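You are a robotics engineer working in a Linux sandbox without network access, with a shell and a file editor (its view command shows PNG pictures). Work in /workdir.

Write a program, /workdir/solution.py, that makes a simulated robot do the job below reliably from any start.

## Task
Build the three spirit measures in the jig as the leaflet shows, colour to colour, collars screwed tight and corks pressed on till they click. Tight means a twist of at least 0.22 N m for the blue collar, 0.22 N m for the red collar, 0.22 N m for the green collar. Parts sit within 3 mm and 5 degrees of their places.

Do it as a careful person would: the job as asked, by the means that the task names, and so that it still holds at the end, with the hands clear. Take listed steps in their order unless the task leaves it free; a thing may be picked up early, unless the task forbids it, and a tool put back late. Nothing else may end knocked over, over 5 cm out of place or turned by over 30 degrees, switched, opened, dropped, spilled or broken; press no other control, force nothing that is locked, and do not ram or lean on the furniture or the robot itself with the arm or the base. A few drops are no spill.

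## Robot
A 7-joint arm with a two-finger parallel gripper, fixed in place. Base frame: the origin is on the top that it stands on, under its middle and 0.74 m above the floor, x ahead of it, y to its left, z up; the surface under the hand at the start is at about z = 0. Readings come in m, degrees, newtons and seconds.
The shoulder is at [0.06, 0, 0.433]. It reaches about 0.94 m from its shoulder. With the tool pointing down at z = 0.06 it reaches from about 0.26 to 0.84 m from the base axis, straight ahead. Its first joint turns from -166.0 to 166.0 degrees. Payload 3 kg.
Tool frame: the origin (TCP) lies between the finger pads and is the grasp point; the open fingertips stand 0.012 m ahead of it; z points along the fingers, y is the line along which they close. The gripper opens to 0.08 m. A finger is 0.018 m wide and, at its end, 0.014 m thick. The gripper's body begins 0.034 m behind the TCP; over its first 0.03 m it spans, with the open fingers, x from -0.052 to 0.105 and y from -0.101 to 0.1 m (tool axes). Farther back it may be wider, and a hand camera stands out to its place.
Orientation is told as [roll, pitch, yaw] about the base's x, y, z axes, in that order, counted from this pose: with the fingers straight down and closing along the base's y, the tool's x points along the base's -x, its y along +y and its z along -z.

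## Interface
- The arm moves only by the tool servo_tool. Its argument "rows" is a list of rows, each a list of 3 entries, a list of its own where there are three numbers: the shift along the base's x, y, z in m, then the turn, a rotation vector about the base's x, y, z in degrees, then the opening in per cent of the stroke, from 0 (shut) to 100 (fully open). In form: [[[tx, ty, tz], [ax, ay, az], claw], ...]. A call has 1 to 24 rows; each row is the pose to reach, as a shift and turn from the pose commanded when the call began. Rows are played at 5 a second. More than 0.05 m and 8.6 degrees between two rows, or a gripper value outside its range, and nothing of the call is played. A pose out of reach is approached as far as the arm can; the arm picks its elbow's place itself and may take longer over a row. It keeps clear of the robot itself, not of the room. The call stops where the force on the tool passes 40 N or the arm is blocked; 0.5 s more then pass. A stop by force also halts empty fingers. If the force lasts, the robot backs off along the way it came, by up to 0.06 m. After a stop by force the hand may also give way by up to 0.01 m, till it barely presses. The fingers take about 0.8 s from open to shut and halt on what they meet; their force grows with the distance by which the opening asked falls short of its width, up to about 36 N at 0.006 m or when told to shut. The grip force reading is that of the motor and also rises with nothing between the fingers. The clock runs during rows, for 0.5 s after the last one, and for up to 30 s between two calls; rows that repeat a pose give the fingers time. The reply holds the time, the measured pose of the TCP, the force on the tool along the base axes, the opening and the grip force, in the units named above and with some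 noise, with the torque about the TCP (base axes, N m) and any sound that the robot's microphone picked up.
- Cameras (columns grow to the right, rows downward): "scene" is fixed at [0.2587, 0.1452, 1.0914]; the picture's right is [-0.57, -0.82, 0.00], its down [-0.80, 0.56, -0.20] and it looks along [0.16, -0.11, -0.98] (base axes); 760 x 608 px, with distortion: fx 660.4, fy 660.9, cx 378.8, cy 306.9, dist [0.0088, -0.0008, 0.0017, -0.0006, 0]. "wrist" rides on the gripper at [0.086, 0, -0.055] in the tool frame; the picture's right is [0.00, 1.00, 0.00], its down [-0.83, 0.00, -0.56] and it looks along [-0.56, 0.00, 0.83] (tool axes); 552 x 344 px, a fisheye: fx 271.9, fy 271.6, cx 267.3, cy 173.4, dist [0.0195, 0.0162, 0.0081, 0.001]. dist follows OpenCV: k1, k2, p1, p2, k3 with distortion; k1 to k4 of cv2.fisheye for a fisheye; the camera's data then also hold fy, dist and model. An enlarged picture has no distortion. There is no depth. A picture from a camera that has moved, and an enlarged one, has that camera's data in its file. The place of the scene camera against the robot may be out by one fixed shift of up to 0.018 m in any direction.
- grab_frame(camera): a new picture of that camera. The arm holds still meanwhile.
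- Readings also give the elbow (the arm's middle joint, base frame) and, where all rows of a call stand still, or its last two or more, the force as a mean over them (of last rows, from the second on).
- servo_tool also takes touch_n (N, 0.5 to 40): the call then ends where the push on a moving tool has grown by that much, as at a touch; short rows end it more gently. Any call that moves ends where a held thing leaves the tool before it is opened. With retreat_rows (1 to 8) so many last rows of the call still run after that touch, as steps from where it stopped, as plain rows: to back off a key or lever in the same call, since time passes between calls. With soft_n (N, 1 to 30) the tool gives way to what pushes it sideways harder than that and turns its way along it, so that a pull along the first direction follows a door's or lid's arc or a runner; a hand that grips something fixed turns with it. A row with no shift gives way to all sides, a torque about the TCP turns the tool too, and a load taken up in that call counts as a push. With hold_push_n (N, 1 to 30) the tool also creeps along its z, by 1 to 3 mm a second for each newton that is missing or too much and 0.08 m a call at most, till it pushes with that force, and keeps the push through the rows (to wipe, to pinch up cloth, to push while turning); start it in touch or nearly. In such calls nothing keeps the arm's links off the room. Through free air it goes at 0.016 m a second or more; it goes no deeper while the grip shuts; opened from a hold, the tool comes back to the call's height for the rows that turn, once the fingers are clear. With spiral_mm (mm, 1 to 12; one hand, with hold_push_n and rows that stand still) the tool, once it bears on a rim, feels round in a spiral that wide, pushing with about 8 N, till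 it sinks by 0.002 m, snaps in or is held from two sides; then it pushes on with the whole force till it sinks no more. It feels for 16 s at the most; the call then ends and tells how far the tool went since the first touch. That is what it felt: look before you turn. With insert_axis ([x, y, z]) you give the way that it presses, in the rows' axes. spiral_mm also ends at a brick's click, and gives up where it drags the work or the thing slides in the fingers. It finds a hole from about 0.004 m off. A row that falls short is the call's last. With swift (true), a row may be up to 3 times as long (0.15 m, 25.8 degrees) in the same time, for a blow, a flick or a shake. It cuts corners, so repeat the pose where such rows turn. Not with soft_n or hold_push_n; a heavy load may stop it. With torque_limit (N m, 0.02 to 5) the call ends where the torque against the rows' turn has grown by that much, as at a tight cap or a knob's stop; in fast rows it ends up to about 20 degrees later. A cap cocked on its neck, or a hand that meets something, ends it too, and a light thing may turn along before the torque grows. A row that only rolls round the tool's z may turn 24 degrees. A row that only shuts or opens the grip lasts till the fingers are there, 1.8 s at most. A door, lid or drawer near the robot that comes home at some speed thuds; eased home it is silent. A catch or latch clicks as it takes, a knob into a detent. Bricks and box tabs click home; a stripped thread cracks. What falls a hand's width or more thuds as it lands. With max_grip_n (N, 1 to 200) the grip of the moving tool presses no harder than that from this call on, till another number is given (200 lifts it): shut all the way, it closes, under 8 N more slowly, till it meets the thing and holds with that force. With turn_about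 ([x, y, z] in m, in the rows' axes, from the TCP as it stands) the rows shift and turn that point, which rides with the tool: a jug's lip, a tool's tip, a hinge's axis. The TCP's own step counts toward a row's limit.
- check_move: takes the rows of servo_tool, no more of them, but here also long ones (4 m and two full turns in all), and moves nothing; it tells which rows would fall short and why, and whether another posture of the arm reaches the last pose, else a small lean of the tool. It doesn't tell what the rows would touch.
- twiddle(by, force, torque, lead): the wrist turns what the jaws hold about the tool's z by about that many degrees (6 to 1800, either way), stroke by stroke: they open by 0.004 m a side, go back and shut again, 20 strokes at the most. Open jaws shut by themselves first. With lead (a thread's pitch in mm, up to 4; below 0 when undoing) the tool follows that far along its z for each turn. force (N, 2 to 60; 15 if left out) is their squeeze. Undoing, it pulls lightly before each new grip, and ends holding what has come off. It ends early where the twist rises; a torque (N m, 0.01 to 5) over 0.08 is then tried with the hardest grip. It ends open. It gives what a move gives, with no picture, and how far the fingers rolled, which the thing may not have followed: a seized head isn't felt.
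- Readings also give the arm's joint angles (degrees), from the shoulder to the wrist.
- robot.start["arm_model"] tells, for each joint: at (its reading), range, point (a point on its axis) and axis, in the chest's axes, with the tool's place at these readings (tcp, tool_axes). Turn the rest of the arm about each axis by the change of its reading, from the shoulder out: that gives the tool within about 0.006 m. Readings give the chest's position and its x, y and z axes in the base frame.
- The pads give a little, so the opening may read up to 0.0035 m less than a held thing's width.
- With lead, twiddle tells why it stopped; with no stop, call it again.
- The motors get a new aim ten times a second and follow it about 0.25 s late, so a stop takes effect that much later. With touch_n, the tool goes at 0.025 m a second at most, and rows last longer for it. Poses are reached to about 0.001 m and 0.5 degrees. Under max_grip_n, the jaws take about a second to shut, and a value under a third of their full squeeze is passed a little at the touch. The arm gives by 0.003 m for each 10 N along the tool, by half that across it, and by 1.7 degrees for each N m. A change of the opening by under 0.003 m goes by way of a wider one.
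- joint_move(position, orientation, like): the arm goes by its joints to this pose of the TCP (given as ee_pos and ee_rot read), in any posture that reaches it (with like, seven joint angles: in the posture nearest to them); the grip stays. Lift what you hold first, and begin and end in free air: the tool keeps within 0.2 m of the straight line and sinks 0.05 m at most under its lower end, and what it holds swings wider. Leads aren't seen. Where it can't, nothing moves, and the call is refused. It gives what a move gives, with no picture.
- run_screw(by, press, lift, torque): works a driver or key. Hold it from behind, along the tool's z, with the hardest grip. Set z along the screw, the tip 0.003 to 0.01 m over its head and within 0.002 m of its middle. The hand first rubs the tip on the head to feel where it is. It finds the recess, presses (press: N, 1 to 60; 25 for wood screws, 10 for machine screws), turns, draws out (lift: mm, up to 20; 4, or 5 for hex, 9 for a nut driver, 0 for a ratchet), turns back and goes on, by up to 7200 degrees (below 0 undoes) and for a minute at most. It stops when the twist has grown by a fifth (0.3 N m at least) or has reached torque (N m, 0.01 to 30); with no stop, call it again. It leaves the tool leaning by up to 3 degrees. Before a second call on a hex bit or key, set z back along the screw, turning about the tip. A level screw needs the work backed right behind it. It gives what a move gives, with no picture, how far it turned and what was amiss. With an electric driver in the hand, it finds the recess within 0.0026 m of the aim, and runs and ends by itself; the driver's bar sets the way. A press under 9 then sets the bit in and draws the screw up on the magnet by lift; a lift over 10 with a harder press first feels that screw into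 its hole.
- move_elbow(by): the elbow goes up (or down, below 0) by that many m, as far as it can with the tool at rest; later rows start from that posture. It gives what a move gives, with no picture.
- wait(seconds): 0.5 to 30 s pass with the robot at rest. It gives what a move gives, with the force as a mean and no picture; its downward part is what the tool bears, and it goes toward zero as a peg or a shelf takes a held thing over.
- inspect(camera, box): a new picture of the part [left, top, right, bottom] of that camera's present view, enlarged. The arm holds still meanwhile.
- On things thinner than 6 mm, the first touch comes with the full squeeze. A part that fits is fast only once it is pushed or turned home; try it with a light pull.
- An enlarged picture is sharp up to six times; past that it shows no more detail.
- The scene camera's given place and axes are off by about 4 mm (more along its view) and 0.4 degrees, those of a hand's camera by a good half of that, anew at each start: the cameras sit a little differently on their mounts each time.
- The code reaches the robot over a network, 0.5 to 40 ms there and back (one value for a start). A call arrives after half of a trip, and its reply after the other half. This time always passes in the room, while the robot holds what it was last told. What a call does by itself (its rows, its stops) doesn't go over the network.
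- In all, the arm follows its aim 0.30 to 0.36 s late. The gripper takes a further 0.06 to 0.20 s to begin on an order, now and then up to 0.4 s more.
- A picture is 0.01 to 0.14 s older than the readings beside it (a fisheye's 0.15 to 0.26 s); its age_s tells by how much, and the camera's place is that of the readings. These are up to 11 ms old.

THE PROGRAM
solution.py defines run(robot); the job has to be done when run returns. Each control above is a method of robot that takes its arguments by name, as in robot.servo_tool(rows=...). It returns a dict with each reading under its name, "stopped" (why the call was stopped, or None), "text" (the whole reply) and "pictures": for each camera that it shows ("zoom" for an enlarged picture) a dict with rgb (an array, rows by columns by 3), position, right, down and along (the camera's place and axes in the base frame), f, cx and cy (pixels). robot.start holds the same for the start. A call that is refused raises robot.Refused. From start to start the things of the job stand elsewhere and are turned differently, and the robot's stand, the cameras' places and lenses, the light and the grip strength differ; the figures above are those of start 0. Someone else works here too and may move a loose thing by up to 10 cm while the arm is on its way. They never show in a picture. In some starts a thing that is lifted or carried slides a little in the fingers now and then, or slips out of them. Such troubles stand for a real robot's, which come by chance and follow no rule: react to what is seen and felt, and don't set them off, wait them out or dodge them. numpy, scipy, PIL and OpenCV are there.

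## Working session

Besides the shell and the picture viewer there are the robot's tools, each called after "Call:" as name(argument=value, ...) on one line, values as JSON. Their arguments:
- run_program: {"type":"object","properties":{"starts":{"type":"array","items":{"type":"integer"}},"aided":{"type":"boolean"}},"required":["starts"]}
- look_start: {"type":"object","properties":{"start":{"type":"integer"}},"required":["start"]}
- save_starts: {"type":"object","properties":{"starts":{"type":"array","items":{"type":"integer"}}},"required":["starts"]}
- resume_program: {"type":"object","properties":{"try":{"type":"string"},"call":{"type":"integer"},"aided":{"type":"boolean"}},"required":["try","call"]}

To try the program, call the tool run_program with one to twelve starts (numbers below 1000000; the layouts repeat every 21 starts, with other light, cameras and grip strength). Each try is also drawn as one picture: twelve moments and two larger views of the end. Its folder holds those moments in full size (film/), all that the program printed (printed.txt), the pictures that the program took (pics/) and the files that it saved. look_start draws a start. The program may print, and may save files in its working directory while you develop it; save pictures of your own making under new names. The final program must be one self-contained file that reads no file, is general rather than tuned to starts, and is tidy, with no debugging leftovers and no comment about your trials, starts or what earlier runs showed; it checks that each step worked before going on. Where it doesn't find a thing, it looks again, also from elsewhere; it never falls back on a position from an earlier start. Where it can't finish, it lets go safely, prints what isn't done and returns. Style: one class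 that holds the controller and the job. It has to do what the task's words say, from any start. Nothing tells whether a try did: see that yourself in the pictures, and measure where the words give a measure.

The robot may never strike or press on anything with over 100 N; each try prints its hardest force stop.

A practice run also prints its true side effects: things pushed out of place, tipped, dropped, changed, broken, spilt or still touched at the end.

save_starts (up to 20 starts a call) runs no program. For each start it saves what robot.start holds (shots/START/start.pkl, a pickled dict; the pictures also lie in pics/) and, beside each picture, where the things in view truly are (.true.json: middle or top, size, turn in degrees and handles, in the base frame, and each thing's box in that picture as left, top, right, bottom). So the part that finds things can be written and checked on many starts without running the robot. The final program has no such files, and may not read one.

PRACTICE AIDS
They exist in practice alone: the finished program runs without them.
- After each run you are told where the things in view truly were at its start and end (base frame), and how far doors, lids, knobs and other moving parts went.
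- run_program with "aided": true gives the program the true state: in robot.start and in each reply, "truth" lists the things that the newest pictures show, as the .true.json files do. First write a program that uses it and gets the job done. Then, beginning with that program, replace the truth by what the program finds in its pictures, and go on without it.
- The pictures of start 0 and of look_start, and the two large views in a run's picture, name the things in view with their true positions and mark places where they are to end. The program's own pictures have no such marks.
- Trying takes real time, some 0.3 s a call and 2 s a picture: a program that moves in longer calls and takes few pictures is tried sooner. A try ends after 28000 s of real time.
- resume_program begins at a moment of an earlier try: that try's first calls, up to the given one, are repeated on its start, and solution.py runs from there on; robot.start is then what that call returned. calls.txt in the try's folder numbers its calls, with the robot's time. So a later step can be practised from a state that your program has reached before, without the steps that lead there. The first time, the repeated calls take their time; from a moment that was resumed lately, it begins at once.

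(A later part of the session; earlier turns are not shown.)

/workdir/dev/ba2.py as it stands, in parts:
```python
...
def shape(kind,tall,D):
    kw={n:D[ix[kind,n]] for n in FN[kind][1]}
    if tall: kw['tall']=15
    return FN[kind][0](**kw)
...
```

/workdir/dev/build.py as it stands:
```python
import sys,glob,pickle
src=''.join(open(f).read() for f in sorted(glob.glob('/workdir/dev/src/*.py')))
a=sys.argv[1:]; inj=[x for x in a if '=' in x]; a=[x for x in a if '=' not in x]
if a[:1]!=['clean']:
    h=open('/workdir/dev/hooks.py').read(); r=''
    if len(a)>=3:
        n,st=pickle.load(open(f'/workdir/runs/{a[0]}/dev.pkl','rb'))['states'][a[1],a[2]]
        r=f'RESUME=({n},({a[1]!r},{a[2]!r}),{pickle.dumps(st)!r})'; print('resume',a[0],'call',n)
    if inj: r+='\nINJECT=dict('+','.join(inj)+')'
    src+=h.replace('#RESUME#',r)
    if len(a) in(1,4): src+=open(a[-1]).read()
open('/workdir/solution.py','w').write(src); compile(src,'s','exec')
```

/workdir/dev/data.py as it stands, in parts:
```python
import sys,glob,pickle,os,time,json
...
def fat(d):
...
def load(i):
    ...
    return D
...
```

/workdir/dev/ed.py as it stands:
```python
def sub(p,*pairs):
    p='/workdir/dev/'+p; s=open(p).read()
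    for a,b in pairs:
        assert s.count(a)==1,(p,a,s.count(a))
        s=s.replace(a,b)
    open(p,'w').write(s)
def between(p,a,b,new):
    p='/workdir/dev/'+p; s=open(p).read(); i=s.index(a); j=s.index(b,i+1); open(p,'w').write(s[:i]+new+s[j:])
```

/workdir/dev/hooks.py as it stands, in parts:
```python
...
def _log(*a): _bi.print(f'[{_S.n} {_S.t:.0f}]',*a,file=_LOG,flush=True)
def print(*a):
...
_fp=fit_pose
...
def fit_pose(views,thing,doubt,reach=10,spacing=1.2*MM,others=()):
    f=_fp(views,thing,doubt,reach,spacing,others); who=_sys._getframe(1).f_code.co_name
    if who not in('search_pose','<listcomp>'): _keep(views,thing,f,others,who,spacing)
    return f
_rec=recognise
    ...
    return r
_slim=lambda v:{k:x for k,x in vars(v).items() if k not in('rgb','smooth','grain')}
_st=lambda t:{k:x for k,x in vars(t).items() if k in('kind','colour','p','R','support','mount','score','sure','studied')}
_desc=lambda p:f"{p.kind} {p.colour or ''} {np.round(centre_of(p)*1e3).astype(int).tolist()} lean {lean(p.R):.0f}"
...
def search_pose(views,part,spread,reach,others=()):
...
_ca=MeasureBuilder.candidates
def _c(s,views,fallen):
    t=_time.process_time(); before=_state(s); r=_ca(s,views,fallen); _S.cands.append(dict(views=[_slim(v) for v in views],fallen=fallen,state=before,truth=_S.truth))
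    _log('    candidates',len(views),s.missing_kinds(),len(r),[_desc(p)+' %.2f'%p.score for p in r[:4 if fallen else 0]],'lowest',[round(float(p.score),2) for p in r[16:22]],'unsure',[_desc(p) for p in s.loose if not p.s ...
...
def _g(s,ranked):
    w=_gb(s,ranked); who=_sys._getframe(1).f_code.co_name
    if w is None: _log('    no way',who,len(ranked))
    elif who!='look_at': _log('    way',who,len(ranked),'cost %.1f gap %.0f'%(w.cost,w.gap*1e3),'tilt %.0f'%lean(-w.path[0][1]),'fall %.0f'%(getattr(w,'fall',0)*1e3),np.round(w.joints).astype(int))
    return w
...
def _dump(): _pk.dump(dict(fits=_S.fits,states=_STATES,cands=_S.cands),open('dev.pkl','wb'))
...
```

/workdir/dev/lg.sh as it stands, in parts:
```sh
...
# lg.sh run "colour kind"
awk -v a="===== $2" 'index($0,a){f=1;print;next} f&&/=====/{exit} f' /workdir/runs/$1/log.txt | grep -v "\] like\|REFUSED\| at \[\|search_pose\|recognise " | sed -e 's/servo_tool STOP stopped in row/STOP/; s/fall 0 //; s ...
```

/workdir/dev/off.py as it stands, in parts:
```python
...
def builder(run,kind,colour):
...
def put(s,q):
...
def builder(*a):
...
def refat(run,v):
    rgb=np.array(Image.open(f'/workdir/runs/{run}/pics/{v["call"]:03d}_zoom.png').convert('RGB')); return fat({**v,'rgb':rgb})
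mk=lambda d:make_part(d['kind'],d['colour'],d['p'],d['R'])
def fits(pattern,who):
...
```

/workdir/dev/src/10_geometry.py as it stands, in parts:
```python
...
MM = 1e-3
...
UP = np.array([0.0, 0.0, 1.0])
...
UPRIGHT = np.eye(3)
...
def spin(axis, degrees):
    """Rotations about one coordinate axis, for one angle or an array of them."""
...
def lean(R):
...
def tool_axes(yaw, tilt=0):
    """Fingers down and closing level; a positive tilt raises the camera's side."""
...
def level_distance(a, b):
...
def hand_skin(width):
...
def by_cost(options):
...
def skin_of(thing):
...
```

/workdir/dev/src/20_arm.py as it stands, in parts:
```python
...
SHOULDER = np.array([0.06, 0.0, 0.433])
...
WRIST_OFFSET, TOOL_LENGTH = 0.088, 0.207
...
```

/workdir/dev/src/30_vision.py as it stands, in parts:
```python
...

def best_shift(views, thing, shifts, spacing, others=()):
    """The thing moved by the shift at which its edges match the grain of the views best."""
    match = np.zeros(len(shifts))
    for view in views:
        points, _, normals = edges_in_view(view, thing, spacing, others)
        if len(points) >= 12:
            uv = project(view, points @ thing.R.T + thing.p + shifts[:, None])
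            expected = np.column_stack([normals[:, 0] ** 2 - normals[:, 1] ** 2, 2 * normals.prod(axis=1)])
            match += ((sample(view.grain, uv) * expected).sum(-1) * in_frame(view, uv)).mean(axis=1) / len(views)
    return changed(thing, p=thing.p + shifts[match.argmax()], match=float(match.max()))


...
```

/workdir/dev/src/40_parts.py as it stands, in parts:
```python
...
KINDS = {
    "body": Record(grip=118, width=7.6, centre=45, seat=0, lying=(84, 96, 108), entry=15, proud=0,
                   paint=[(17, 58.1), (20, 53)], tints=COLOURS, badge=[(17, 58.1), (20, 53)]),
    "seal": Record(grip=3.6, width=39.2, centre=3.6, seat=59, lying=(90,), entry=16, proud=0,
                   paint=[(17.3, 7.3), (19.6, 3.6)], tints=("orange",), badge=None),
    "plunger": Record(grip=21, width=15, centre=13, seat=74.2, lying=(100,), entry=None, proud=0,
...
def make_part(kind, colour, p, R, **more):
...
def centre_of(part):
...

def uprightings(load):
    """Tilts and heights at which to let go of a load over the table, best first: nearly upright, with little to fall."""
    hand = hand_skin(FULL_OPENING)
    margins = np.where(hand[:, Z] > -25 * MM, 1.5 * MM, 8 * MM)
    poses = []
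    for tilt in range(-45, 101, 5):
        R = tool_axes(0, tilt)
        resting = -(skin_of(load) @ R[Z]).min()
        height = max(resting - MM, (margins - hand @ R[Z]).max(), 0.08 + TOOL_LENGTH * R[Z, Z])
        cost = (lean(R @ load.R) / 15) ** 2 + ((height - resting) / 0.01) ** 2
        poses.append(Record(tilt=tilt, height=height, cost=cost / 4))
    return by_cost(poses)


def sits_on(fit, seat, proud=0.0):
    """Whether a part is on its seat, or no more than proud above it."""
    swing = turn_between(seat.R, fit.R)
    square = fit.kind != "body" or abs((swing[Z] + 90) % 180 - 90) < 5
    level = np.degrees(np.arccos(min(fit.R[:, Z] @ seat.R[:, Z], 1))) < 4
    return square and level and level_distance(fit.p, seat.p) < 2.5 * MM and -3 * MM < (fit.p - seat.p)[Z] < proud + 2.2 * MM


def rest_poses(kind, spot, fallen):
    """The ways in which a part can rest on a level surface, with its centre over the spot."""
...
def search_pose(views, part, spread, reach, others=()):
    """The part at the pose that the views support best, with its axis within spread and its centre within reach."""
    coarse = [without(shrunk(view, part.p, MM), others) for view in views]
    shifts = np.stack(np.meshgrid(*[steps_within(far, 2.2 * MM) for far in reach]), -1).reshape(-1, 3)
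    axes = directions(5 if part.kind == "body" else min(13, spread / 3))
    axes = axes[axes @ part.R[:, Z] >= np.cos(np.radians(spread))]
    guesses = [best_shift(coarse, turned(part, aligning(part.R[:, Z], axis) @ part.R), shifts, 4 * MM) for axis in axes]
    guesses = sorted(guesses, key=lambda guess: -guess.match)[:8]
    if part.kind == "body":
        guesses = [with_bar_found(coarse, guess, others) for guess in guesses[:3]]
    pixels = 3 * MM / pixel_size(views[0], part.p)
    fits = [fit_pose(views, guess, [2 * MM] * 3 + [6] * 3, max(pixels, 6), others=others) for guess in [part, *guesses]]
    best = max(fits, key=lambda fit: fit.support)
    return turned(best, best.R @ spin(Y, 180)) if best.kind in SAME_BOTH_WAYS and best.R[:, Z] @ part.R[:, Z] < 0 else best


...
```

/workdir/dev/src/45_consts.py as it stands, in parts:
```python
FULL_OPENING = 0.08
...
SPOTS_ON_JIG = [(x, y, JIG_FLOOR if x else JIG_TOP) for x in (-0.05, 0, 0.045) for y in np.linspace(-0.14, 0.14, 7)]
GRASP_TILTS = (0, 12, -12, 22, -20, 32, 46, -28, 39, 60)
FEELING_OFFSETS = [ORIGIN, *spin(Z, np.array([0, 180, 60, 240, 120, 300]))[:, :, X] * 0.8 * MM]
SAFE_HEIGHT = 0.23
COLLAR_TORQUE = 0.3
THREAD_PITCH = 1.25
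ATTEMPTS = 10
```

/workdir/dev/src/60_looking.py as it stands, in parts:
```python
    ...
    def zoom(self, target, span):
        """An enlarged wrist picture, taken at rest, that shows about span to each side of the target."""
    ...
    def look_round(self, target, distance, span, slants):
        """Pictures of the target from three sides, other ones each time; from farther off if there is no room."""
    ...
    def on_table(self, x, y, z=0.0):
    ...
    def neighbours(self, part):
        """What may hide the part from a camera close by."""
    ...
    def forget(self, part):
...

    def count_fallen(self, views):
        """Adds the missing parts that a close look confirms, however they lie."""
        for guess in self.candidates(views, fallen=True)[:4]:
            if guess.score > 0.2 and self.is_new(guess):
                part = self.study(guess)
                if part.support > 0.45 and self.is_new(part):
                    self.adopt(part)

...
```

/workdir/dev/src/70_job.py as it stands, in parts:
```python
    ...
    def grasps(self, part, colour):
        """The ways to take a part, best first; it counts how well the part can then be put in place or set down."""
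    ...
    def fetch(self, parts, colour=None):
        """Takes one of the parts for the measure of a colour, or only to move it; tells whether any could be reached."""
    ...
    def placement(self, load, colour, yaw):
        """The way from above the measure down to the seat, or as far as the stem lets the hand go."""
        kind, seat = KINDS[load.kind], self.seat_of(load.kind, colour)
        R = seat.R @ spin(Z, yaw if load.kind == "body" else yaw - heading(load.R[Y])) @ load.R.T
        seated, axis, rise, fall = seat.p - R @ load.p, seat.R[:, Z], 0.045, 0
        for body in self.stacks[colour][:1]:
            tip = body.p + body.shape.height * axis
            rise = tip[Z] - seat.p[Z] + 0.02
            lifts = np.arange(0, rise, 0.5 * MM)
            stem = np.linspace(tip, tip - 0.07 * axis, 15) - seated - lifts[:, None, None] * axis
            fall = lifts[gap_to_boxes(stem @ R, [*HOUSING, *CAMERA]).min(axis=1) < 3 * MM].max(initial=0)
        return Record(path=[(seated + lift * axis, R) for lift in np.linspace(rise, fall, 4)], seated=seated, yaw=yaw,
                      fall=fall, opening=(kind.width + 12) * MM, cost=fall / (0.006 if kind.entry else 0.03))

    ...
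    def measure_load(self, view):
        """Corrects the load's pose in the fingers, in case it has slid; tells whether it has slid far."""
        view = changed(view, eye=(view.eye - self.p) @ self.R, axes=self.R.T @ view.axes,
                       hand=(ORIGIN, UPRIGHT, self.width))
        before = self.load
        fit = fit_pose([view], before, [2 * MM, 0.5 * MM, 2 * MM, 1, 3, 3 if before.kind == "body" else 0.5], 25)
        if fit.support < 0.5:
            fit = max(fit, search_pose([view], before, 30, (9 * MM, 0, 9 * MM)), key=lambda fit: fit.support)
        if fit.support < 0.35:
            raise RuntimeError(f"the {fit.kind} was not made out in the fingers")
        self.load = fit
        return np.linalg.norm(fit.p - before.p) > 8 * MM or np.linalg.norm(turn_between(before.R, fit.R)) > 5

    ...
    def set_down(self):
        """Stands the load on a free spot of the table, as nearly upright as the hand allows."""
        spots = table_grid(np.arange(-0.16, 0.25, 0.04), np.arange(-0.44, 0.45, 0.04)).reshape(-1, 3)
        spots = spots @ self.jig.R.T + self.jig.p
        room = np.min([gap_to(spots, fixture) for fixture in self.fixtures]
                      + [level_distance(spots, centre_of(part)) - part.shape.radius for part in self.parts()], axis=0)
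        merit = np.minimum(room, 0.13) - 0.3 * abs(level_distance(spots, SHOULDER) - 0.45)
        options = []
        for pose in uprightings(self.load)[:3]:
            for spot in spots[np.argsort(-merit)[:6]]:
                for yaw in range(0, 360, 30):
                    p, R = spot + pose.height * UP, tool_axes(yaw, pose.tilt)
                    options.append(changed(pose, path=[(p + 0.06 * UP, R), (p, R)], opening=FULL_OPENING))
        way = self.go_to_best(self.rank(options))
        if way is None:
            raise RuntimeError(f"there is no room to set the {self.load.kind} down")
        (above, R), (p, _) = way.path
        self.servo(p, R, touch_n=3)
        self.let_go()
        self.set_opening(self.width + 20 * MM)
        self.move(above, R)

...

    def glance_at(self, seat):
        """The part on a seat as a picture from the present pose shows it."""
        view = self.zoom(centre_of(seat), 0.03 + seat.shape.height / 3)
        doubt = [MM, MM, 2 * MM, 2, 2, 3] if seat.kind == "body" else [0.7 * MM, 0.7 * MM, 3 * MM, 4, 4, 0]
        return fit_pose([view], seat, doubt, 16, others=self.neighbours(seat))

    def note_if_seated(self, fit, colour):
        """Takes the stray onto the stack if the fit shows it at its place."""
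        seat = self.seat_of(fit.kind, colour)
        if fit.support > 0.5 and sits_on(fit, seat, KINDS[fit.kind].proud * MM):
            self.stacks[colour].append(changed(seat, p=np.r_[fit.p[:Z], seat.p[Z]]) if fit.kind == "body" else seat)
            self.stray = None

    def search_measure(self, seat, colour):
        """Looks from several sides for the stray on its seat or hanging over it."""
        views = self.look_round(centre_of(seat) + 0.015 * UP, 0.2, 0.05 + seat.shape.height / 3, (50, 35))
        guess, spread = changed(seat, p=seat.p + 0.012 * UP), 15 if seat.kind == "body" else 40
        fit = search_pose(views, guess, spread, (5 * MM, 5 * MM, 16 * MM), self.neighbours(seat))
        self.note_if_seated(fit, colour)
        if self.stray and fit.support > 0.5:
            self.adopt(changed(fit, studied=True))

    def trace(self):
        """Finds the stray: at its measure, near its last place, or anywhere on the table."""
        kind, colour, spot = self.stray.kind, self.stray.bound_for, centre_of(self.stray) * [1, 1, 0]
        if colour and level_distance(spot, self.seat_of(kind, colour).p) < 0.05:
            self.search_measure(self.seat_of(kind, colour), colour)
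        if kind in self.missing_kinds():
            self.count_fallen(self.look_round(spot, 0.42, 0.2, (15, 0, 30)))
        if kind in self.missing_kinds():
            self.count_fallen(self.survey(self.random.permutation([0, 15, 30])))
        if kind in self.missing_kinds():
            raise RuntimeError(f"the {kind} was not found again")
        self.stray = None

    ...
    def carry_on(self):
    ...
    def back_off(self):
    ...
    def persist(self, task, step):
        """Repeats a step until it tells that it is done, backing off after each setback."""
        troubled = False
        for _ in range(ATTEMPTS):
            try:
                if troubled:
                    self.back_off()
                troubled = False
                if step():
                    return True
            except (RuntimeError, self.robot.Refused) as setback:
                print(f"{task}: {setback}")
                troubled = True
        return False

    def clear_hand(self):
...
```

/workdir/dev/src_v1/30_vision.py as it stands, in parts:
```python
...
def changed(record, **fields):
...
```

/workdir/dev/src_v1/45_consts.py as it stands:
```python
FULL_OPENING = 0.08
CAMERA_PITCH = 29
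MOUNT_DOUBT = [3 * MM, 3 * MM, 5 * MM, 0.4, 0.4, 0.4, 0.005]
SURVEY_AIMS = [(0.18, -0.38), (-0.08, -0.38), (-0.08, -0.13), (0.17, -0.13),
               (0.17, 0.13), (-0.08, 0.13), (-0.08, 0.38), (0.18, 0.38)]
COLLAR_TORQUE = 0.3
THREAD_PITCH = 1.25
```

```bash
cd /workdir/runs; for x in "022_start1 302" "022_start3 313" "022_start5 515" "025_start4 588" "025_start4 1058"; do set -- $x; echo "## $x"; grep -v "\] like\|REFUSED\|search_pose\|recognise " $1/log.txt | grep -B4 -A8 "^\[$2 .*not in the fingers" | sed -e 's/servo_tool STOP stopped in row/STOP/; s/fall 0 //; s/  */ /g; s/\[ /[/g' | cut -c1-150; done
```

```text
## 022_start1 302
[293 627] fit032 glance_at seal p [265. 205.9 66.6] d [0.2 0.9 -0.4] rot [-0.4 0.9 -0. ] sup 0.90
[293 627] ===== blue plunger call 293
[295 634] way fetch 36 cost 1.3 gap 31 tilt 0 [70 43 0 112 0 25 10]
[298 636] fit033 sight_part plunger p [264.3 567.1 0. ] d [0.1 0.1 0. ] rot [0. 0. 0.] sup 0.86
[302 645] blue plunger: the plunger is not in the fingers
[303 645] at [0.264 0.567 0.087] 0.0
[314 663] candidates 3 ['plunger'] 10 ['plunger [214, 518, 13] lean 0 0.84', 'plunger [245, 447, 32] lean 100 0.37', 'plunger [287, 438, 18] lean 100 
[325 705] fit034 study plunger p [214.3 517.9 0.3] d [0.7 -0.3 0.3] rot [0.2 -0.1 0. ] sup 0.70
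[325 705] truth plunger [0.214, 0.518, 0.013] yaw 169.0 tilt 0
[326 721] way fetch 34 cost 1.0 gap 18 tilt 0 [74 37 -1 125 1 18 -161]
[333 733] way deliver 27 cost 0.8 gap 26 tilt 0 fall 15 [63 9 -1 148 1 24 -158]
[335 735] fit035 measure_load plunger p [0.6 0. 28.9] d [-0.2 0. 0.1] rot [-0. 0. 0.] sup 0.78
[335 735] fit036 measure_body body p [265.2 394.7 8. ] d [-0.2 -0.5 0. ] rot [-0. -0.2 -0.2] sup 0.80
## 022_start3 313
[301 616] ===== red tube call 301
[303 625] way fetch 70 cost 4.6 gap 32 tilt 0 [-57 24 17 154 114 -7 25]
[306 627] fit042 sight_part tube p [214.4 -224.7 0. ] d [-0.1 -0.1 0. ] rot [0. 0. 0.] sup 0.72
[313 642] joint_move STOP None thud [0.4538, -0.0366, 0.2876] [-0.6, 0.5, 0.7] 0.0
[313 642] red tube: the tube is not in the fingers
[314 642] at [0.454 -0.037 0.288] 0.0
[325 660] candidates 3 ['tube'] 29 ['tube [375, -16, 26] lean 90 0.33', 'tube [423, 16, 26] lean 90 0.30', 'tube [436, -116, 18] lean 90 0.30', 'tube 
[338 712] fit043 study tube p [353.4 -41.5 22.1] d [-5.6 -9.7 -3.9] rot [-7.6 7.7 8.5] sup 0.20
[349 754] fit044 study tube p [427.9 -8.3 47.8] d [20.5 -9.1 21.8] rot [0.6 91.7 1.3] sup 0.29
[359 795] fit045 study tube p [502.9 -6.8 24.8] d [1.6 2.4 -1.2] rot [-8.7 -9.3 0.4] sup 0.22
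[385 853] candidates 8 ['tube'] 45 ['tube [619, 201, 18] lean 90 0.52', 'tube [618, 202, 18] lean 90 0.50', 'tube [565, -196, 18] lean 90 0.44', 'tube
[395 900] fit046 study tube p [605.9 183.4 18.1] d [-1.8 1.1 0.1] rot [0. 0. -4.1] sup 0.70
[395 900] truth sight tube [0.618, 0.202, 0.018] yaw 146.0 tilt 90
## 022_start5 515
[505 1316] servo_tool SHORT ['out of reach, approached as far as the arm can: row 1 (row 1: joint 5, 6 at its end (1 is at the shoulder); short by 0.0
[505 1316] ===== blue cork call 505
[509 1327] way fetch 36 cost 2.0 gap 29 tilt 0 [-37 29 3 148 -21 4 -14]
[512 1330] fit064 sight_part cork p [416.7 -206.2 0. ] d [-0.1 -0.2 0. ] rot [0. 0. 0.] sup 0.88
[515 1338] blue cork: the cork is not in the fingers
[516 1338] at [0.417 -0.206 0.086] 0.0
[527 1354] candidates 3 ['cork'] 14 ['cork blue [477, -206, 15] lean 0 0.83', 'cork blue [416, -304, 11] lean 98 0.08', 'cork red [335, -142, 11] lean
[537 1401] fit065 study cork p [477. -205.5 -0.2] d [-0.1 0.5 -0.2] rot [-0.1 -0. 0. ] sup 0.93
[537 1401] truth blue cork [0.477, -0.205, 0.015] yaw 59.0 tilt 0
[538 1419] way fetch 7 cost 0.6 gap 17 tilt 0 [-29 32 2 139 -6 9 40]
[544 1431] way deliver 36 cost 0.4 gap 24 tilt 0 [7 1 2 161 1 19 73]
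[546 1432] fit066 measure_load cork p [0.8 0.1 26.8] d [0.2 0.1 -0.3] rot [0.1 -0.1 0. ] sup 0.98
[546 1432] fit067 measure_body body p [431.7 56.3 8. ] d [-0.2 -0.4 0. ] rot [0.1 0.1 0.1] sup 0.74
## 025_start4 588
[575 1441] -- attempt 1 call 575
[579 1456] way fetch 43 cost 5.0 gap 13 tilt 12 [-19 32 23 155 122 -13 -119]
[582 1458] fit055 sight_part spacer p [251.2 -42.1 0. ] d [-0. -0.1 0. ] rot [0. 0. 0.] sup 0.88
[588 1475] joint_move STOP None thud [0.4372, -0.0772, 0.1541] [-0.1, 0.4, 0.4] 0.0
[588 1475] red spacer: the spacer is not in the fingers
[589 1475] at [0.437 -0.077 0.154] 0.0
[591 1478] -- attempt 2 call 591
[601 1495] candidates 3 ['spacer'] 18 ['spacer [641, 42, 11] lean 0 0.71', 'spacer [238, 54, 26] lean 90 0.57', 'spacer [221, 70, 26] lean 90 0.56', '
[611 1541] fit056 study spacer p [643.9 43.8 20.8] d [2.9 1.7 20.8] rot [-163.9 -74.3 0.1] sup 0.60
[611 1541] truth spacer ring [0.644, 0.044, 0.011] yaw 72.0 tilt 180
[611 1541] truth blue cork [0.642, 0.075, 0.015] yaw 69.0 tilt 0
[611 1541] -- attempt 3 call 611
[612 1575] way fetch 146 cost 38.5 gap 16 tilt 12 [-5 44 8 112 14 27 -116]
## 025_start4 1058
[1050 2897] truth blue cork [-0.104, 0.424, 0.011] yaw -29.0 tilt 98
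[1050 2897] -- attempt 4 call 1050
[1052 2925] way fetch 35 cost 7.7 gap 9 tilt 46 [96 47 9 108 12 69 16]
[1058 2937] joint_move STOP the held thing left the tool None [0.0262, 0.3999, 0.128] [-0.2, -0.8, 0.8] 0.0
[1058 2937] blue cork: the cork is not in the fingers
[1059 2937] at [0.026 0.4 0.128] 0.0
[1061 2940] -- attempt 5 call 1061
[1070 2954] candidates 3 ['cork'] 5 ['cork blue [-99, 322, 11] lean 98 0.59', 'cork green [-169, 241, 11] lean 98 0.15', 'cork green [58, 211, 11] lea
[1079 2986] no way look_at 0
[1079 2986] fit080 study cork p [-100. 337.2 12.5] d [-1.4 0.7 -0.9] rot [0.3 1.1 -4.5] sup 0.86
[1079 2986] truth blue cork [-0.101, 0.322, 0.011] yaw -8.0 tilt 98
[1079 2986] -- attempt 6 call 1079
[1080 3011] way fetch 35 cost 31.1 gap 17 tilt 22 [107 28 7 146 16 27 13]
```

```bash
cd /workdir/dev; python - <<'E'
from ed import *
between('src/40_parts.py','def uprightings(load):','def sits_on(','''def uprightings(load):
    """Tilts and heights at which to let go of a load over the table, best first.

    It should have little to fall and be nearly upright or, as a step on the way there, on its side.
    """
    hand = hand_skin(FULL_OPENING)
    margins = np.where(hand[:, Z] > -25 * MM, 1.5 * MM, 5 * MM)
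    poses = []
    for tilt in range(-45, 101, 3):
        R = tool_axes(0, tilt)
        resting = -(skin_of(load) @ R[Z]).min()
        height = max(resting - MM, (margins - hand @ R[Z]).max(), 0.08 + TOOL_LENGTH * R[Z, Z])
        slant = lean(R @ load.R)
        cost = min((slant / 25) ** 2, 8 + ((slant - KINDS[load.kind].lying[0]) / 6) ** 2)
        poses.append(Record(tilt=tilt, height=height, cost=cost + ((height - resting) / 0.008) ** 2))
    return by_cost(poses)


''')
sub('src/45_consts.py',('-28, 39, 60)','-28, 39, -35, 60)'),('ATTEMPTS = 10','ATTEMPTS, SAME_SETBACKS = 30, 5'))
sub('src/70_job.py',
('''        if fit.support < 0.5:
            fit = max(fit, search_pose([view], before, 30, (9 * MM, 0, 9 * MM)), key=lambda fit: fit.support)
''','''        if fit.support < (0.5 if before.shape.clear else 0.68):
            slides = (0, 0.016, 0.032) if before.kind == "body" else (0,)
            guesses = [changed(before, p=before.p - slide * before.R[:, Z]) for slide in slides]
            fit = best_supported([fit] + [search_pose([view], guess, 30, (9 * MM, 0, 9 * MM)) for guess in guesses])
'''),
('seat.R[:, Z], 0.045, 0','seat.R[:, Z], 0.06, 0'),
('''abs(level_distance(spots, SHOULDER) - 0.45)
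''','''abs(level_distance(spots, SHOULDER) - 0.45)
        merit -= 0.1 * level_distance(spots, self.p)
'''),
('''        guess, spread = changed(seat, p=seat.p + 0.012 * UP), 15 if seat.kind == "body" else 40
        fit = search_pose(views, guess, spread, (5 * MM, 5 * MM, 16 * MM), self.neighbours(seat))
        self.note_if_seated(fit, colour)
        if self.stray and fit.support > 0.5:
''','''        guess, spread = changed(seat, p=seat.p + 0.012 * UP), 15 if seat.kind == "body" else 40
        fit = search_pose(views, guess, spread, (5 * MM, 5 * MM, 16 * MM), self.neighbours(seat))
        fit = best_supported([fit, self.fit_on_seat(views, seat)])
        self.note_if_seated(fit, colour)
        if self.stray and fit.support > CONVINCING:
'''),
('''    def glance_at(self, seat):
        """The part on a seat as a picture from the present pose shows it."""
        view = self.zoom(centre_of(seat), 0.03 + seat.shape.height / 3)
        doubt = [MM, MM, 2 * MM, 2, 2, 3] if seat.kind == "body" else [0.7 * MM, 0.7 * MM, 3 * MM, 4, 4, 0]
        return fit_pose([view], seat, doubt, 16, others=self.neighbours(seat))
''','''    def fit_on_seat(self, views, seat):
        doubt = [MM, MM, 2 * MM, 2, 2, 3] if seat.kind == "body" else [0.7 * MM, 0.7 * MM, 3 * MM, 4, 4, 0]
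        return fit_pose(views, seat, doubt, 16, others=self.neighbours(seat))

    def glance_at(self, seat):
        """The part on a seat as a picture from the present pose shows it."""
        return self.fit_on_seat([self.zoom(centre_of(seat), 0.03 + seat.shape.height / 3)], seat)
'''),
('if fit.support > 0.5 and sits_on','if fit.support > CONVINCING and sits_on'),
('self.count_fallen(self.look_round(spot, 0.42, 0.2, (15, 0, 30)))','self.count_fallen(self.look_round(spot, 0.42, 0.2, (15, 0, 30)), least_score=0.45)'),
('''        """Repeats a step until it tells that it is done, backing off after each setback."""
        troubled = False
        for _ in range(ATTEMPTS):
            try:
                if troubled:
                    self.back_off()
                troubled = False
                if step():
                    return True
            except (RuntimeError, self.robot.Refused) as setback:
                print(f"{task}: {setback}")
                troubled = True
        return False
''','''        """Repeats a step until it tells that it is done, backing off after each setback, unless one keeps coming."""
        setbacks = []
        for _ in range(ATTEMPTS):
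            try:
                if setbacks:
                    self.back_off()
                if step():
                    return True
                setbacks = []
            except (RuntimeError, self.robot.Refused) as setback:
                print(f"{task}: {setback}")
                setbacks.append(str(setback))
                if setbacks.count(setbacks[-1]) == SAME_SETBACKS:
                    break
        return False
'''))
sub('src/60_looking.py',('def count_fallen(self, views):','def count_fallen(self, views, least_score=0.2):'),('guess.score > 0.2 and','guess.score > least_score and'),('part.support > 0.45 and','part.support > CONVINCING and'))
sub('src/45_consts.py',('SAFE_HEIGHT =','CONVINCING = 0.5\nSAFE_HEIGHT ='))
sub('src/30_vision.py',('def best_shift(','''def best_supported(fits):
    return max(fits, key=lambda fit: fit.support)


def best_shift('''))
sub('src/40_parts.py',('''    fits = [fit_pose(views, guess, [2 * MM] * 3 + [6] * 3, max(pixels, 6), others=others) for guess in [part, *guesses]]
    best = max(fits, key=lambda fit: fit.support)
''','''    best = best_supported([fit_pose(views, guess, [2 * MM] * 3 + [6] * 3, max(pixels, 6), others=others)
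                           for guess in [part, *guesses]])
'''))
sub('hooks.py',("_slim=lambda v:{k:x for k,x in vars(v).items() if k not in('rgb','smooth','grain')}","_slim=lambda v:{**{k:x for k,x in vars(v).items() if k not in('rgb','smooth','grain')},'jpg':cv2.imencode('.jpg',v.rgb.astype(np.uint8),[cv2.IMWRITE_JPEG_QUALITY,93])[1].tobytes()}"),
("f=_fp(views,thing,doubt,reach,spacing,others); who=_sys._getframe(1).f_code.co_name\n","f=_fp(views,thing,doubt,reach,spacing,others); who=_sys._getframe(1).f_code.co_name\n    if who=='fit_on_seat' and _sys._getframe(2).f_code.co_name=='glance_at': who='glance_at'\n"),
("def _c(s,views,fallen):","def _c(s,views,fallen):"))
sub('off.py',("rgb=np.array(Image.open(f'/workdir/runs/{run}/pics/{v[\"call\"]:03d}_zoom.png').convert('RGB')); return","rgb=cv2.imdecode(np.frombuffer(v['jpg'],np.uint8),1); return"))
E
ls -la ../runs/025_start8/dev.pkl ../runs/020_start8/dev.pkl ../runs/015_start1/survey.pkl; du -sh ../runs; df -h /workdir | tail -1
cat > t20.py <<'E'
from off import *
s=builder('022_start7','collar','blue'); put(s,[0,10,0,140,0,30,-45.])
for kind in ('collar','spacer','cork','plunger'):
    part=next(p for p in rest_poses(kind,s.on_table(0.0,0.33),True) if lean(p.R)>170); part=make_part(kind,'red',part.p,part.R,studied=True)
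    s.loose=[part]; g=s.grasps(part,'red')
    seen=set()
    for o in g:
        t=round(lean(-o.path[0][1])*np.sign(o.path[0][1][2,0]))
        if t in seen: continue
        seen.add(t); u=uprightings(o.load)[0]; R=tool_axes(0,u.tilt)
        print(kind,'tilt',t,'cost %.1f gap %.1f'%(o.cost,o.gap*1e3),'release',u.tilt,'lean %.0f'%lean(R@o.load.R),'fall %.0f'%((u.height+(skin_of(o.load)@R[2]).min())*1e3))
        if len(seen)>3: break
E
python t20.py
```

```text
-rw-r--r-- 1 agent agent 17535934 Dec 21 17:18 ../runs/015_start1/survey.pkl
-rw-r--r-- 1 agent agent   108650 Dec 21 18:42 ../runs/020_start8/dev.pkl
-rw-r--r-- 1 agent agent   510173 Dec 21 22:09 ../runs/025_start8/dev.pkl
1.2G	../runs
/dev/vda        252G  2.6G   79G   4% /
collar tilt -28 cost 37.5 gap 14.5 release 60 lean 92 fall 7
collar tilt -20 cost 38.2 gap 16.5 release 63 lean 97 fall 9
collar tilt -12 cost 40.6 gap 16.5 release 69 lean 99 fall 15
collar tilt 39 cost 41.2 gap 16.5 release -42 lean 99 fall 9
spacer tilt -28 cost 38.0 gap 14.5 release 57 lean 95 fall 6
spacer tilt -20 cost 39.4 gap 16.5 release 63 lean 97 fall 13
spacer tilt 46 cost 41.9 gap 8.7 release -39 lean 95 fall 8
spacer tilt -12 cost 42.2 gap 16.5 release 66 lean 102 fall 15
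cork tilt -28 cost 37.3 gap 16.2 release 51 lean 101 fall 6
cork tilt -20 cost 38.3 gap 18.6 release 54 lean 106 fall 8
cork tilt 39 cost 39.9 gap 18.0 release -36 lean 105 fall 8
cork tilt 46 cost 40.1 gap 10.4 release -33 lean 101 fall 4
plunger tilt -28 cost 37.6 gap 14.5 release 48 lean 104 fall 5
plunger tilt -20 cost 38.4 gap 16.5 release 54 lean 106 fall 11
plunger tilt 39 cost 39.7 gap 16.5 release -33 lean 108 fall 4
plunger tilt -12 cost 40.8 gap 16.5 release 57 lean 111 fall 13
```

```bash
cd /workdir/dev; python - <<'E'
from ed import *
sub('src/45_consts.py',('-28, 39, -35, 60)','-28, 39, 60)'))
sub('src/40_parts.py',('8 + ((slant - KINDS[load.kind].lying[0]) / 6) ** 2)','8 + ((slant + 5 - KINDS[load.kind].lying[0]) / 6) ** 2)'))
E
cat > exp5.py <<'E'


def EXPERIMENT(b):
    b.persist('stock',b.take_stock)
    todo=[p for p in b.loose if p.kind=='collar'][:1]+[p for p in b.loose if p.kind=='spacer']
    for part in todo:
        kind,colour=part.kind,part.colour
        cur=lambda:[p for p in b.loose if p.kind==kind and p.colour==colour and p.sure][0]
        _log('=====',colour,kind)
        def stage(pretend):
            def step():
                if not (b.load or b.stray):
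                    p=cur()
                    if pretend:
                        q=changed(p,R=p.R@spin(Y,180),p=p.p+p.R[:,Z]*p.shape.height,studied=True); b.forget(p); b.loose.append(q); p=q
                    if not b.fetch([p]): raise RuntimeError('no way')
                b.carry_on(); return True
            b.persist('flip',step); _log('STAGE',pretend,_desc(cur()))
        for i in range(4):
            if lean(cur().R)>170: break
            stage(True)
        for i in range(5):
            if lean(cur().R)<5: break
            stage(False)
        _dump()
E
python build.py exp5.py
```

```text
(no output)
```

Call:
run_program(starts=[2,7], aided=true)

```text
start 2: the program ran to its end; ended at 770 s after 257 calls; force stops 0; side effects: none; picture: runs/030_start2/film.png
truly, at the start (base frame, m): blue valve body middle [0.556, 0.557, 0.075], turned -84.0 degrees; seal ring middle [0.404, 0.255, 0.004], turned -97.0 degrees; plunger middle [0.334, 0.408, 0.013], turned 42.0 degrees; sight tube middle [0.47, 0.304, 0.022], turned 156.0 degrees; red valve body middle [0.378, 0.667, 0.082], turned 180.0 degrees; seal ring middle [0.578, 0.645, 0.004], turned -175.0 degrees; plunger middle [0.224, 0.621, 0.013], turned 135.0 degrees; sight tube middle [0.33, -0.228, 0.022], turned 24.0 degrees; spacer ring middle [0.338, 0.332, 0.011], turned -71.0 degrees; green valve body middle [0.39, 0.564, 0.075], turned -50.0 degrees; seal ring middle [0.394, 0.48, 0.004], turned 19.0 degrees; plunger middle [0.155, 0.658, 0.013], turned -11.0 degrees; sight tube middle [0.47, 0.11, 0.022], turned -19.0 degrees; blue collar middle [0.299, -0.045, 0.007], turned 139.0 degrees; blue cork middle [0.29, 0.114, 0.015], turned 108.0 degrees;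 red collar middle [0.436, 0.021, 0.007], turned 71.0 degrees
truly, at the end (base frame, m): blue valve body middle [0.556, 0.557, 0.075], turned -84.0 degrees; seal ring middle [0.404, 0.255, 0.004], turned -97.0 degrees; plunger middle [0.334, 0.408, 0.013], turned 42.0 degrees; sight tube middle [0.47, 0.304, 0.022], turned 156.0 degrees; red valve body middle [0.378, 0.667, 0.082], turned 180.0 degrees; seal ring middle [0.578, 0.645, 0.004], turned -175.0 degrees; plunger middle [0.224, 0.621, 0.013], turned 135.0 degrees; sight tube middle [0.33, -0.228, 0.022], turned 24.0 degrees; spacer ring middle [0.127, 0.412, 0.011], turned 59.0 degrees; green valve body middle [0.39, 0.564, 0.075], turned -50.0 degrees; seal ring middle [0.394, 0.48, 0.004], turned 19.0 degrees; plunger middle [0.155, 0.658, 0.013], turned -11.0 degrees; sight tube middle [0.47, 0.11, 0.022], turned -19.0 degrees; blue collar middle [0.306, -0.063, 0.007], turned -162.0 degrees; blue cork middle [0.29, 0.114, 0.015], turned 108.0 degrees; red collar middle [0.436, 0.021, 0.007], turned 71.0 degrees
real 818 s cpu 380

start 7: the program ran to its end; ended at 1090 s after 362 calls; force stops 0; side effects: none; picture: runs/030_start7/film.png
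truly, at the start (base frame, m): blue valve body middle [0.322, 0.171, 0.075], turned -146.0 degrees; seal ring middle [0.544, 0.219, 0.004], turned 4.0 degrees; plunger middle [0.512, 0.022, 0.013], turned 93.0 degrees; sight tube middle [0.221, 0.037, 0.022], turned -167.0 degrees; red valve body middle [0.542, 0.354, 0.082], turned 165.0 degrees; seal ring middle [0.625, 0.016, 0.004], turned -50.0 degrees; plunger middle [0.634, 0.227, 0.013], turned -78.0 degrees; sight tube middle [0.233, -0.213, 0.022], turned -158.0 degrees; spacer ring middle [0.381, -0.154, 0.011], turned 105.0 degrees; green valve body middle [0.485, -0.124, 0.075], turned -172.0 degrees; seal ring middle [0.811, 0.067, 0.004], turned -109.0 degrees; plunger middle [0.778, -0.02, 0.013], turned -32.0 degrees; sight tube middle [0.338, -0.309, 0.022], turned -63.0 degrees; blue collar middle [0.134, -0.304, 0.007], turned 10.0 degrees; blue cork middle [0.268, -0.335, 0.015], turned 37.0 degrees; red collar middle [0.13, -0.197, 0.007], turned -125.0 degrees
truly, at the end (base frame, m): blue valve body middle [0.322, 0.171, 0.075], turned -146.0 degrees; seal ring middle [0.544, 0.219, 0.004], turned 4.0 degrees; plunger middle [0.512, 0.022, 0.013], turned 93.0 degrees; red valve body middle [0.542, 0.354, 0.082], turned 165.0 degrees; seal ring middle [0.625, 0.016, 0.004], turned -50.0 degrees; plunger middle [0.634, 0.227, 0.013], turned -78.0 degrees; spacer ring middle [0.477, 0.163, 0.011], turned 55.0 degrees; green valve body middle [0.485, -0.124, 0.075], turned -172.0 degrees; seal ring middle [0.811, 0.067, 0.004], turned -109.0 degrees; plunger middle [0.778, -0.02, 0.013], turned -32.0 degrees; blue cork middle [0.268, -0.335, 0.015], turned 37.0 degrees; red collar middle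 [0.15, -0.433, 0.007], turned -59.0 degrees; green collar middle [0.055, -0.334, 0.007], turned 133.0 degrees; leaflet middle [0.612, -0.262, 0.133], turned -134.0 degrees
flip: the spacer is not in the fingers
real 1151 s cpu 565
```

```bash
cd /workdir/runs; for r in 030_start2 030_start7; do echo "## $r"; grep "=====\|STAGE\|let go\|truth\|way \|flip\|study" $r/log.txt | grep -v "search_pose\|look_at" | sed -e 's/fall 0 .*//; s/  */ /g; s/\[ /[/g; s/force.*//; s/ p \[.*sup/ sup/' | cut -c1-110; done
```

```text
## 030_start2
[47 89] ===== blue collar
[49 112] way fetch 460 cost 38.7 gap 15 tilt 28 
[53 121] no way deliver 0
[56 131] way set_down 109 cost 14.5 gap 5 tilt 60 
[57 134] let go collar blue [255, -59, 29] lean 92 
[83 198] fit003 study collar sup 0.76
[83 198] truth blue collar [0.256, -0.016, 0.022] yaw -90.0 tilt 90
[83 198] STAGE True collar blue [256, -16, 23] lean 90
[85 229] way fetch 50 cost 29.9 gap 32 tilt 0 
[89 237] no way deliver 0
[91 244] way set_down 128 cost 7.0 gap 10 tilt 36 
[92 247] let go collar blue [260, -64, 21] lean 54 
[117 311] fit004 study collar sup 0.59
[117 311] truth blue collar [0.26, -0.064, 0.007] yaw 16.0 tilt 180
[117 311] STAGE True collar blue [260, -64, 7] lean 180
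[119 341] way fetch 346 cost 39.2 gap 15 tilt 28 
[124 350] no way deliver 0
[126 359] way set_down 108 cost 14.6 gap 5 tilt 60 
[127 362] let go collar blue [260, -51, 29] lean 92 
[152 428] fit005 study collar sup 0.67
[152 428] truth blue collar [0.253, -0.055, 0.022] yaw -150.0 tilt 90
[152 428] STAGE False collar blue [254, -55, 22] lean 89
[153 451] way fetch 50 cost 31.2 gap 11 tilt 12 
[157 459] no way deliver 0
[158 463] REFUSED joint_move it found no way there; nothing moved [-54.2, 26.5, 40.9, 154.9, 142.6, -16.2, -97
[162 471] way set_down 99 cost 7.7 gap 5 tilt 60 
[163 474] let go collar blue [305, -54, 24] lean 41 
[189 543] fit006 study collar sup 0.58
[189 543] truth blue collar [0.306, -0.063, 0.007] yaw -162.0 tilt 0
[189 543] STAGE False collar blue [306, -63, 7] lean 0
[189 543] ===== None spacer
[192 574] way fetch 95 cost 43.2 gap 6 tilt 28 
[196 582] no way deliver 0
[199 593] way set_down 158 cost 15.6 gap 5 tilt 60 
[200 596] let go spacer [101, 374, 30] lean 92 
[223 661] fit007 study spacer sup 0.60
[223 661] truth spacer ring [0.138, 0.394, 0.011] yaw 49.0 tilt 180
[223 661] STAGE True spacer [138, 394, 10] lean 180
[224 681] way fetch 473 cost 39.5 gap 14 tilt 28 
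[228 688] no way deliver 0
[231 698] way set_down 179 cost 15.2 gap 5 tilt 60 
[232 702] let go spacer [101, 374, 29] lean 92 
[256 770] fit008 study spacer sup 0.76
[256 770] truth spacer ring [0.127, 0.412, 0.011] yaw 59.0 tilt 0
[256 770] STAGE False spacer [127, 412, 11] lean 0
## 030_start7
[51 92] ===== red collar
[55 123] way fetch 85 cost 39.4 gap 15 tilt 28 
[59 130] no way deliver 0
[62 140] way set_down 159 cost 14.7 gap 5 tilt 60 
[63 143] let go collar red [177, -414, 29] lean 92 
[86 193] fit003 study collar sup 0.61
[86 193] truth red collar [0.213, -0.389, 0.007] yaw 149.0 tilt 180
[86 193] STAGE True collar red [213, -389, 7] lean 179
[87 224] way fetch 475 cost 39.3 gap 15 tilt 28 
[91 231] no way deliver 0
[94 241] way set_down 152 cost 14.9 gap 5 tilt 60 
[95 244] let go collar red [195, -408, 28] lean 93 
[119 302] fit004 study collar sup 0.61
[119 302] truth red collar [0.213, -0.396, 0.007] yaw -21.0 tilt 180
[119 302] STAGE False collar red [213, -395, 7] lean 180
[121 336] way fetch 486 cost 38.8 gap 15 tilt 28 
[126 345] no way deliver 0
[129 354] way set_down 163 cost 14.4 gap 5 tilt 60 
[130 357] let go collar red [150, -436, 29] lean 92 
[154 410] fit005 study collar sup 0.87
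[154 410] truth red collar [0.15, -0.438, 0.022] yaw -124.0 tilt 90
[154 410] STAGE False collar red [150, -438, 22] lean 90
[155 437] way fetch 50 cost 27.3 gap 32 tilt 0 
[160 446] no way deliver 0
[162 451] way set_down 175 cost 4.9 gap 9 tilt 51 
[163 454] let go collar red [153, -438, 19] lean 39 
[186 502] fit006 study collar sup 0.74
[186 502] truth red collar [0.15, -0.433, 0.007] yaw -59.0 tilt 0
[186 502] STAGE False collar red [150, -433, 7] lean 0
[186 502] ===== None spacer
[189 535] way fetch 218 cost 40.0 gap 14 tilt 28 
[194 543] no way deliver 0
[199 556] way set_down 88 cost 15.9 gap 5 tilt 60 
[200 559] let go spacer [464, 155, 29] lean 92 
[224 625] fit007 study spacer sup 0.76
[224 625] truth spacer ring [0.495, 0.129, 0.011] yaw 63.0 tilt 180
[224 625] STAGE True spacer [495, 129, 5] lean 0
[226 653] way fetch 462 cost 40.0 gap 15 tilt 28 
[230 660] no way deliver 0
[232 668] way set_down 97 cost 15.4 gap 5 tilt 60 
[233 671] let go spacer [431, 187, 29] lean 92 
[260 745] fit008 study spacer sup 0.70
[260 745] truth spacer ring [0.453, 0.214, 0.018] yaw 62.0 tilt 90
[260 745] STAGE True spacer [453, 214, 18] lean 90
[262 778] way fetch 50 cost 26.8 gap 28 tilt 0 
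[266 785] flip: the spacer is not in the fingers
[289 843] fit009 study spacer sup 0.63
[289 843] truth spacer ring [0.517, 0.171, 0.018] yaw 31.0 tilt 90
[289 843] STAGE True spacer [517, 171, 18] lean 90
[290 876] way fetch 45 cost 29.0 gap 9 tilt 0 
[294 884] no way deliver 0
[297 892] way set_down 96 cost 6.0 gap 5 tilt 57 
[298 895] let go spacer [441, 180, 19] lean 33 
[324 965] fit010 study spacer sup 0.67
[324 965] truth spacer ring [0.439, 0.179, 0.011] yaw -104.0 tilt 180
[324 965] STAGE True spacer [439, 179, 10] lean 180
[327 997] way fetch 277 cost 40.1 gap 15 tilt 28 
[332 1006] no way deliver 0
[335 1015] way set_down 99 cost 15.6 gap 5 tilt 60 
[336 1018] let go spacer [437, 183, 28] lean 92 
[362 1090] fit011 study spacer sup 0.82
[362 1090] truth spacer ring [0.477, 0.163, 0.011] yaw 55.0 tilt 0
[362 1090] STAGE False spacer [477, 163, 11] lean 0
```

```bash
cd /workdir/dev; cat > t21.py <<'E'
from off import *
for run,F,views,others in fits('030*','study'):
    f=mk(F['fit']); T=[t for t in F['truth'] if np.linalg.norm(np.array(t['centre'])-centre_of(f))<0.03][0]
    if T['tilt']==90: continue
    out=[]
    for R in (UPRIGHT,spin(Y,180)):
        for dz in (0,-0.003,0.003,-0.006,0.006):
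            g=changed(f,R=R,p=np.r_[centre_of(f)[:2],dz+(0 if R is UPRIGHT else f.shape.height)])
            h=fit_pose(views,g,[2*MM]*3+[6]*3,8,others=others); out.append('%.2f/%.1f'%(h.support,skin_of(h)[:,2].min()*1e3))
        out.append('|')
    print(run,F['k'],f.kind,'true',T['tilt'],*out)
E
python t21.py
```

```text
030_start2 4 collar true 180 0.28/0.3 0.24/-2.6 0.44/3.1 0.21/-6.3 0.24/4.6 | 0.60/0.1 0.40/-2.5 0.41/1.2 0.30/-5.4 0.22/4.8 |
030_start2 6 collar true 0 0.57/0.1 0.33/-2.7 0.35/2.0 0.24/-6.6 0.24/4.8 | 0.40/-1.0 0.53/-2.8 0.32/1.1 0.43/-6.2 0.21/6.2 |
030_start2 7 spacer true 180 0.44/0.0 0.41/-4.1 0.31/2.6 0.62/-5.9 0.26/5.8 | 0.61/0.1 0.43/-3.1 0.44/2.6 0.38/-6.1 0.36/5.8 |
030_start2 8 spacer true 0 0.75/0.3 0.32/-2.4 0.75/0.3 0.31/-5.1 0.24/6.0 | 0.34/0.4 0.19/-3.1 0.26/3.5 0.22/-5.4 0.42/6.3 |
030_start7 3 collar true 180 0.32/-0.7 0.29/-2.3 0.47/2.8 0.26/-7.3 0.30/5.4 | 0.61/-0.1 0.43/-2.6 0.43/0.7 0.35/-5.6 0.25/5.8 |
030_start7 4 collar true 180 0.31/-0.4 0.31/-2.3 0.48/2.5 0.24/-7.5 0.30/5.6 | 0.61/-0.3 0.42/-2.4 0.37/1.3 0.37/-5.8 0.31/4.3 |
030_start7 6 collar true 0 0.74/-0.1 0.46/-3.5 0.41/1.9 0.29/-5.7 0.27/5.2 | 0.47/-0.9 0.63/-3.2 0.31/2.0 0.43/-6.5 0.28/6.5 |
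030_start7 7 spacer true 180 0.48/-0.0 0.48/-4.5 0.32/2.3 0.76/-6.0 0.27/6.0 | 0.71/-0.0 0.46/-2.9 0.46/2.6 0.42/-6.1 0.37/5.4 |
030_start7 10 spacer true 180 0.48/-0.0 0.45/-4.6 0.33/2.4 0.71/-6.0 0.27/5.9 | 0.67/-0.0 0.44/-3.3 0.43/2.3 0.43/-5.8 0.36/5.5 |
030_start7 11 spacer true 0 0.81/-0.1 0.80/-0.1 0.82/-0.1 0.32/-5.9 0.25/5.9 | 0.38/-0.1 0.22/-2.8 0.29/3.3 0.24/-5.8 0.47/5.9 |
```

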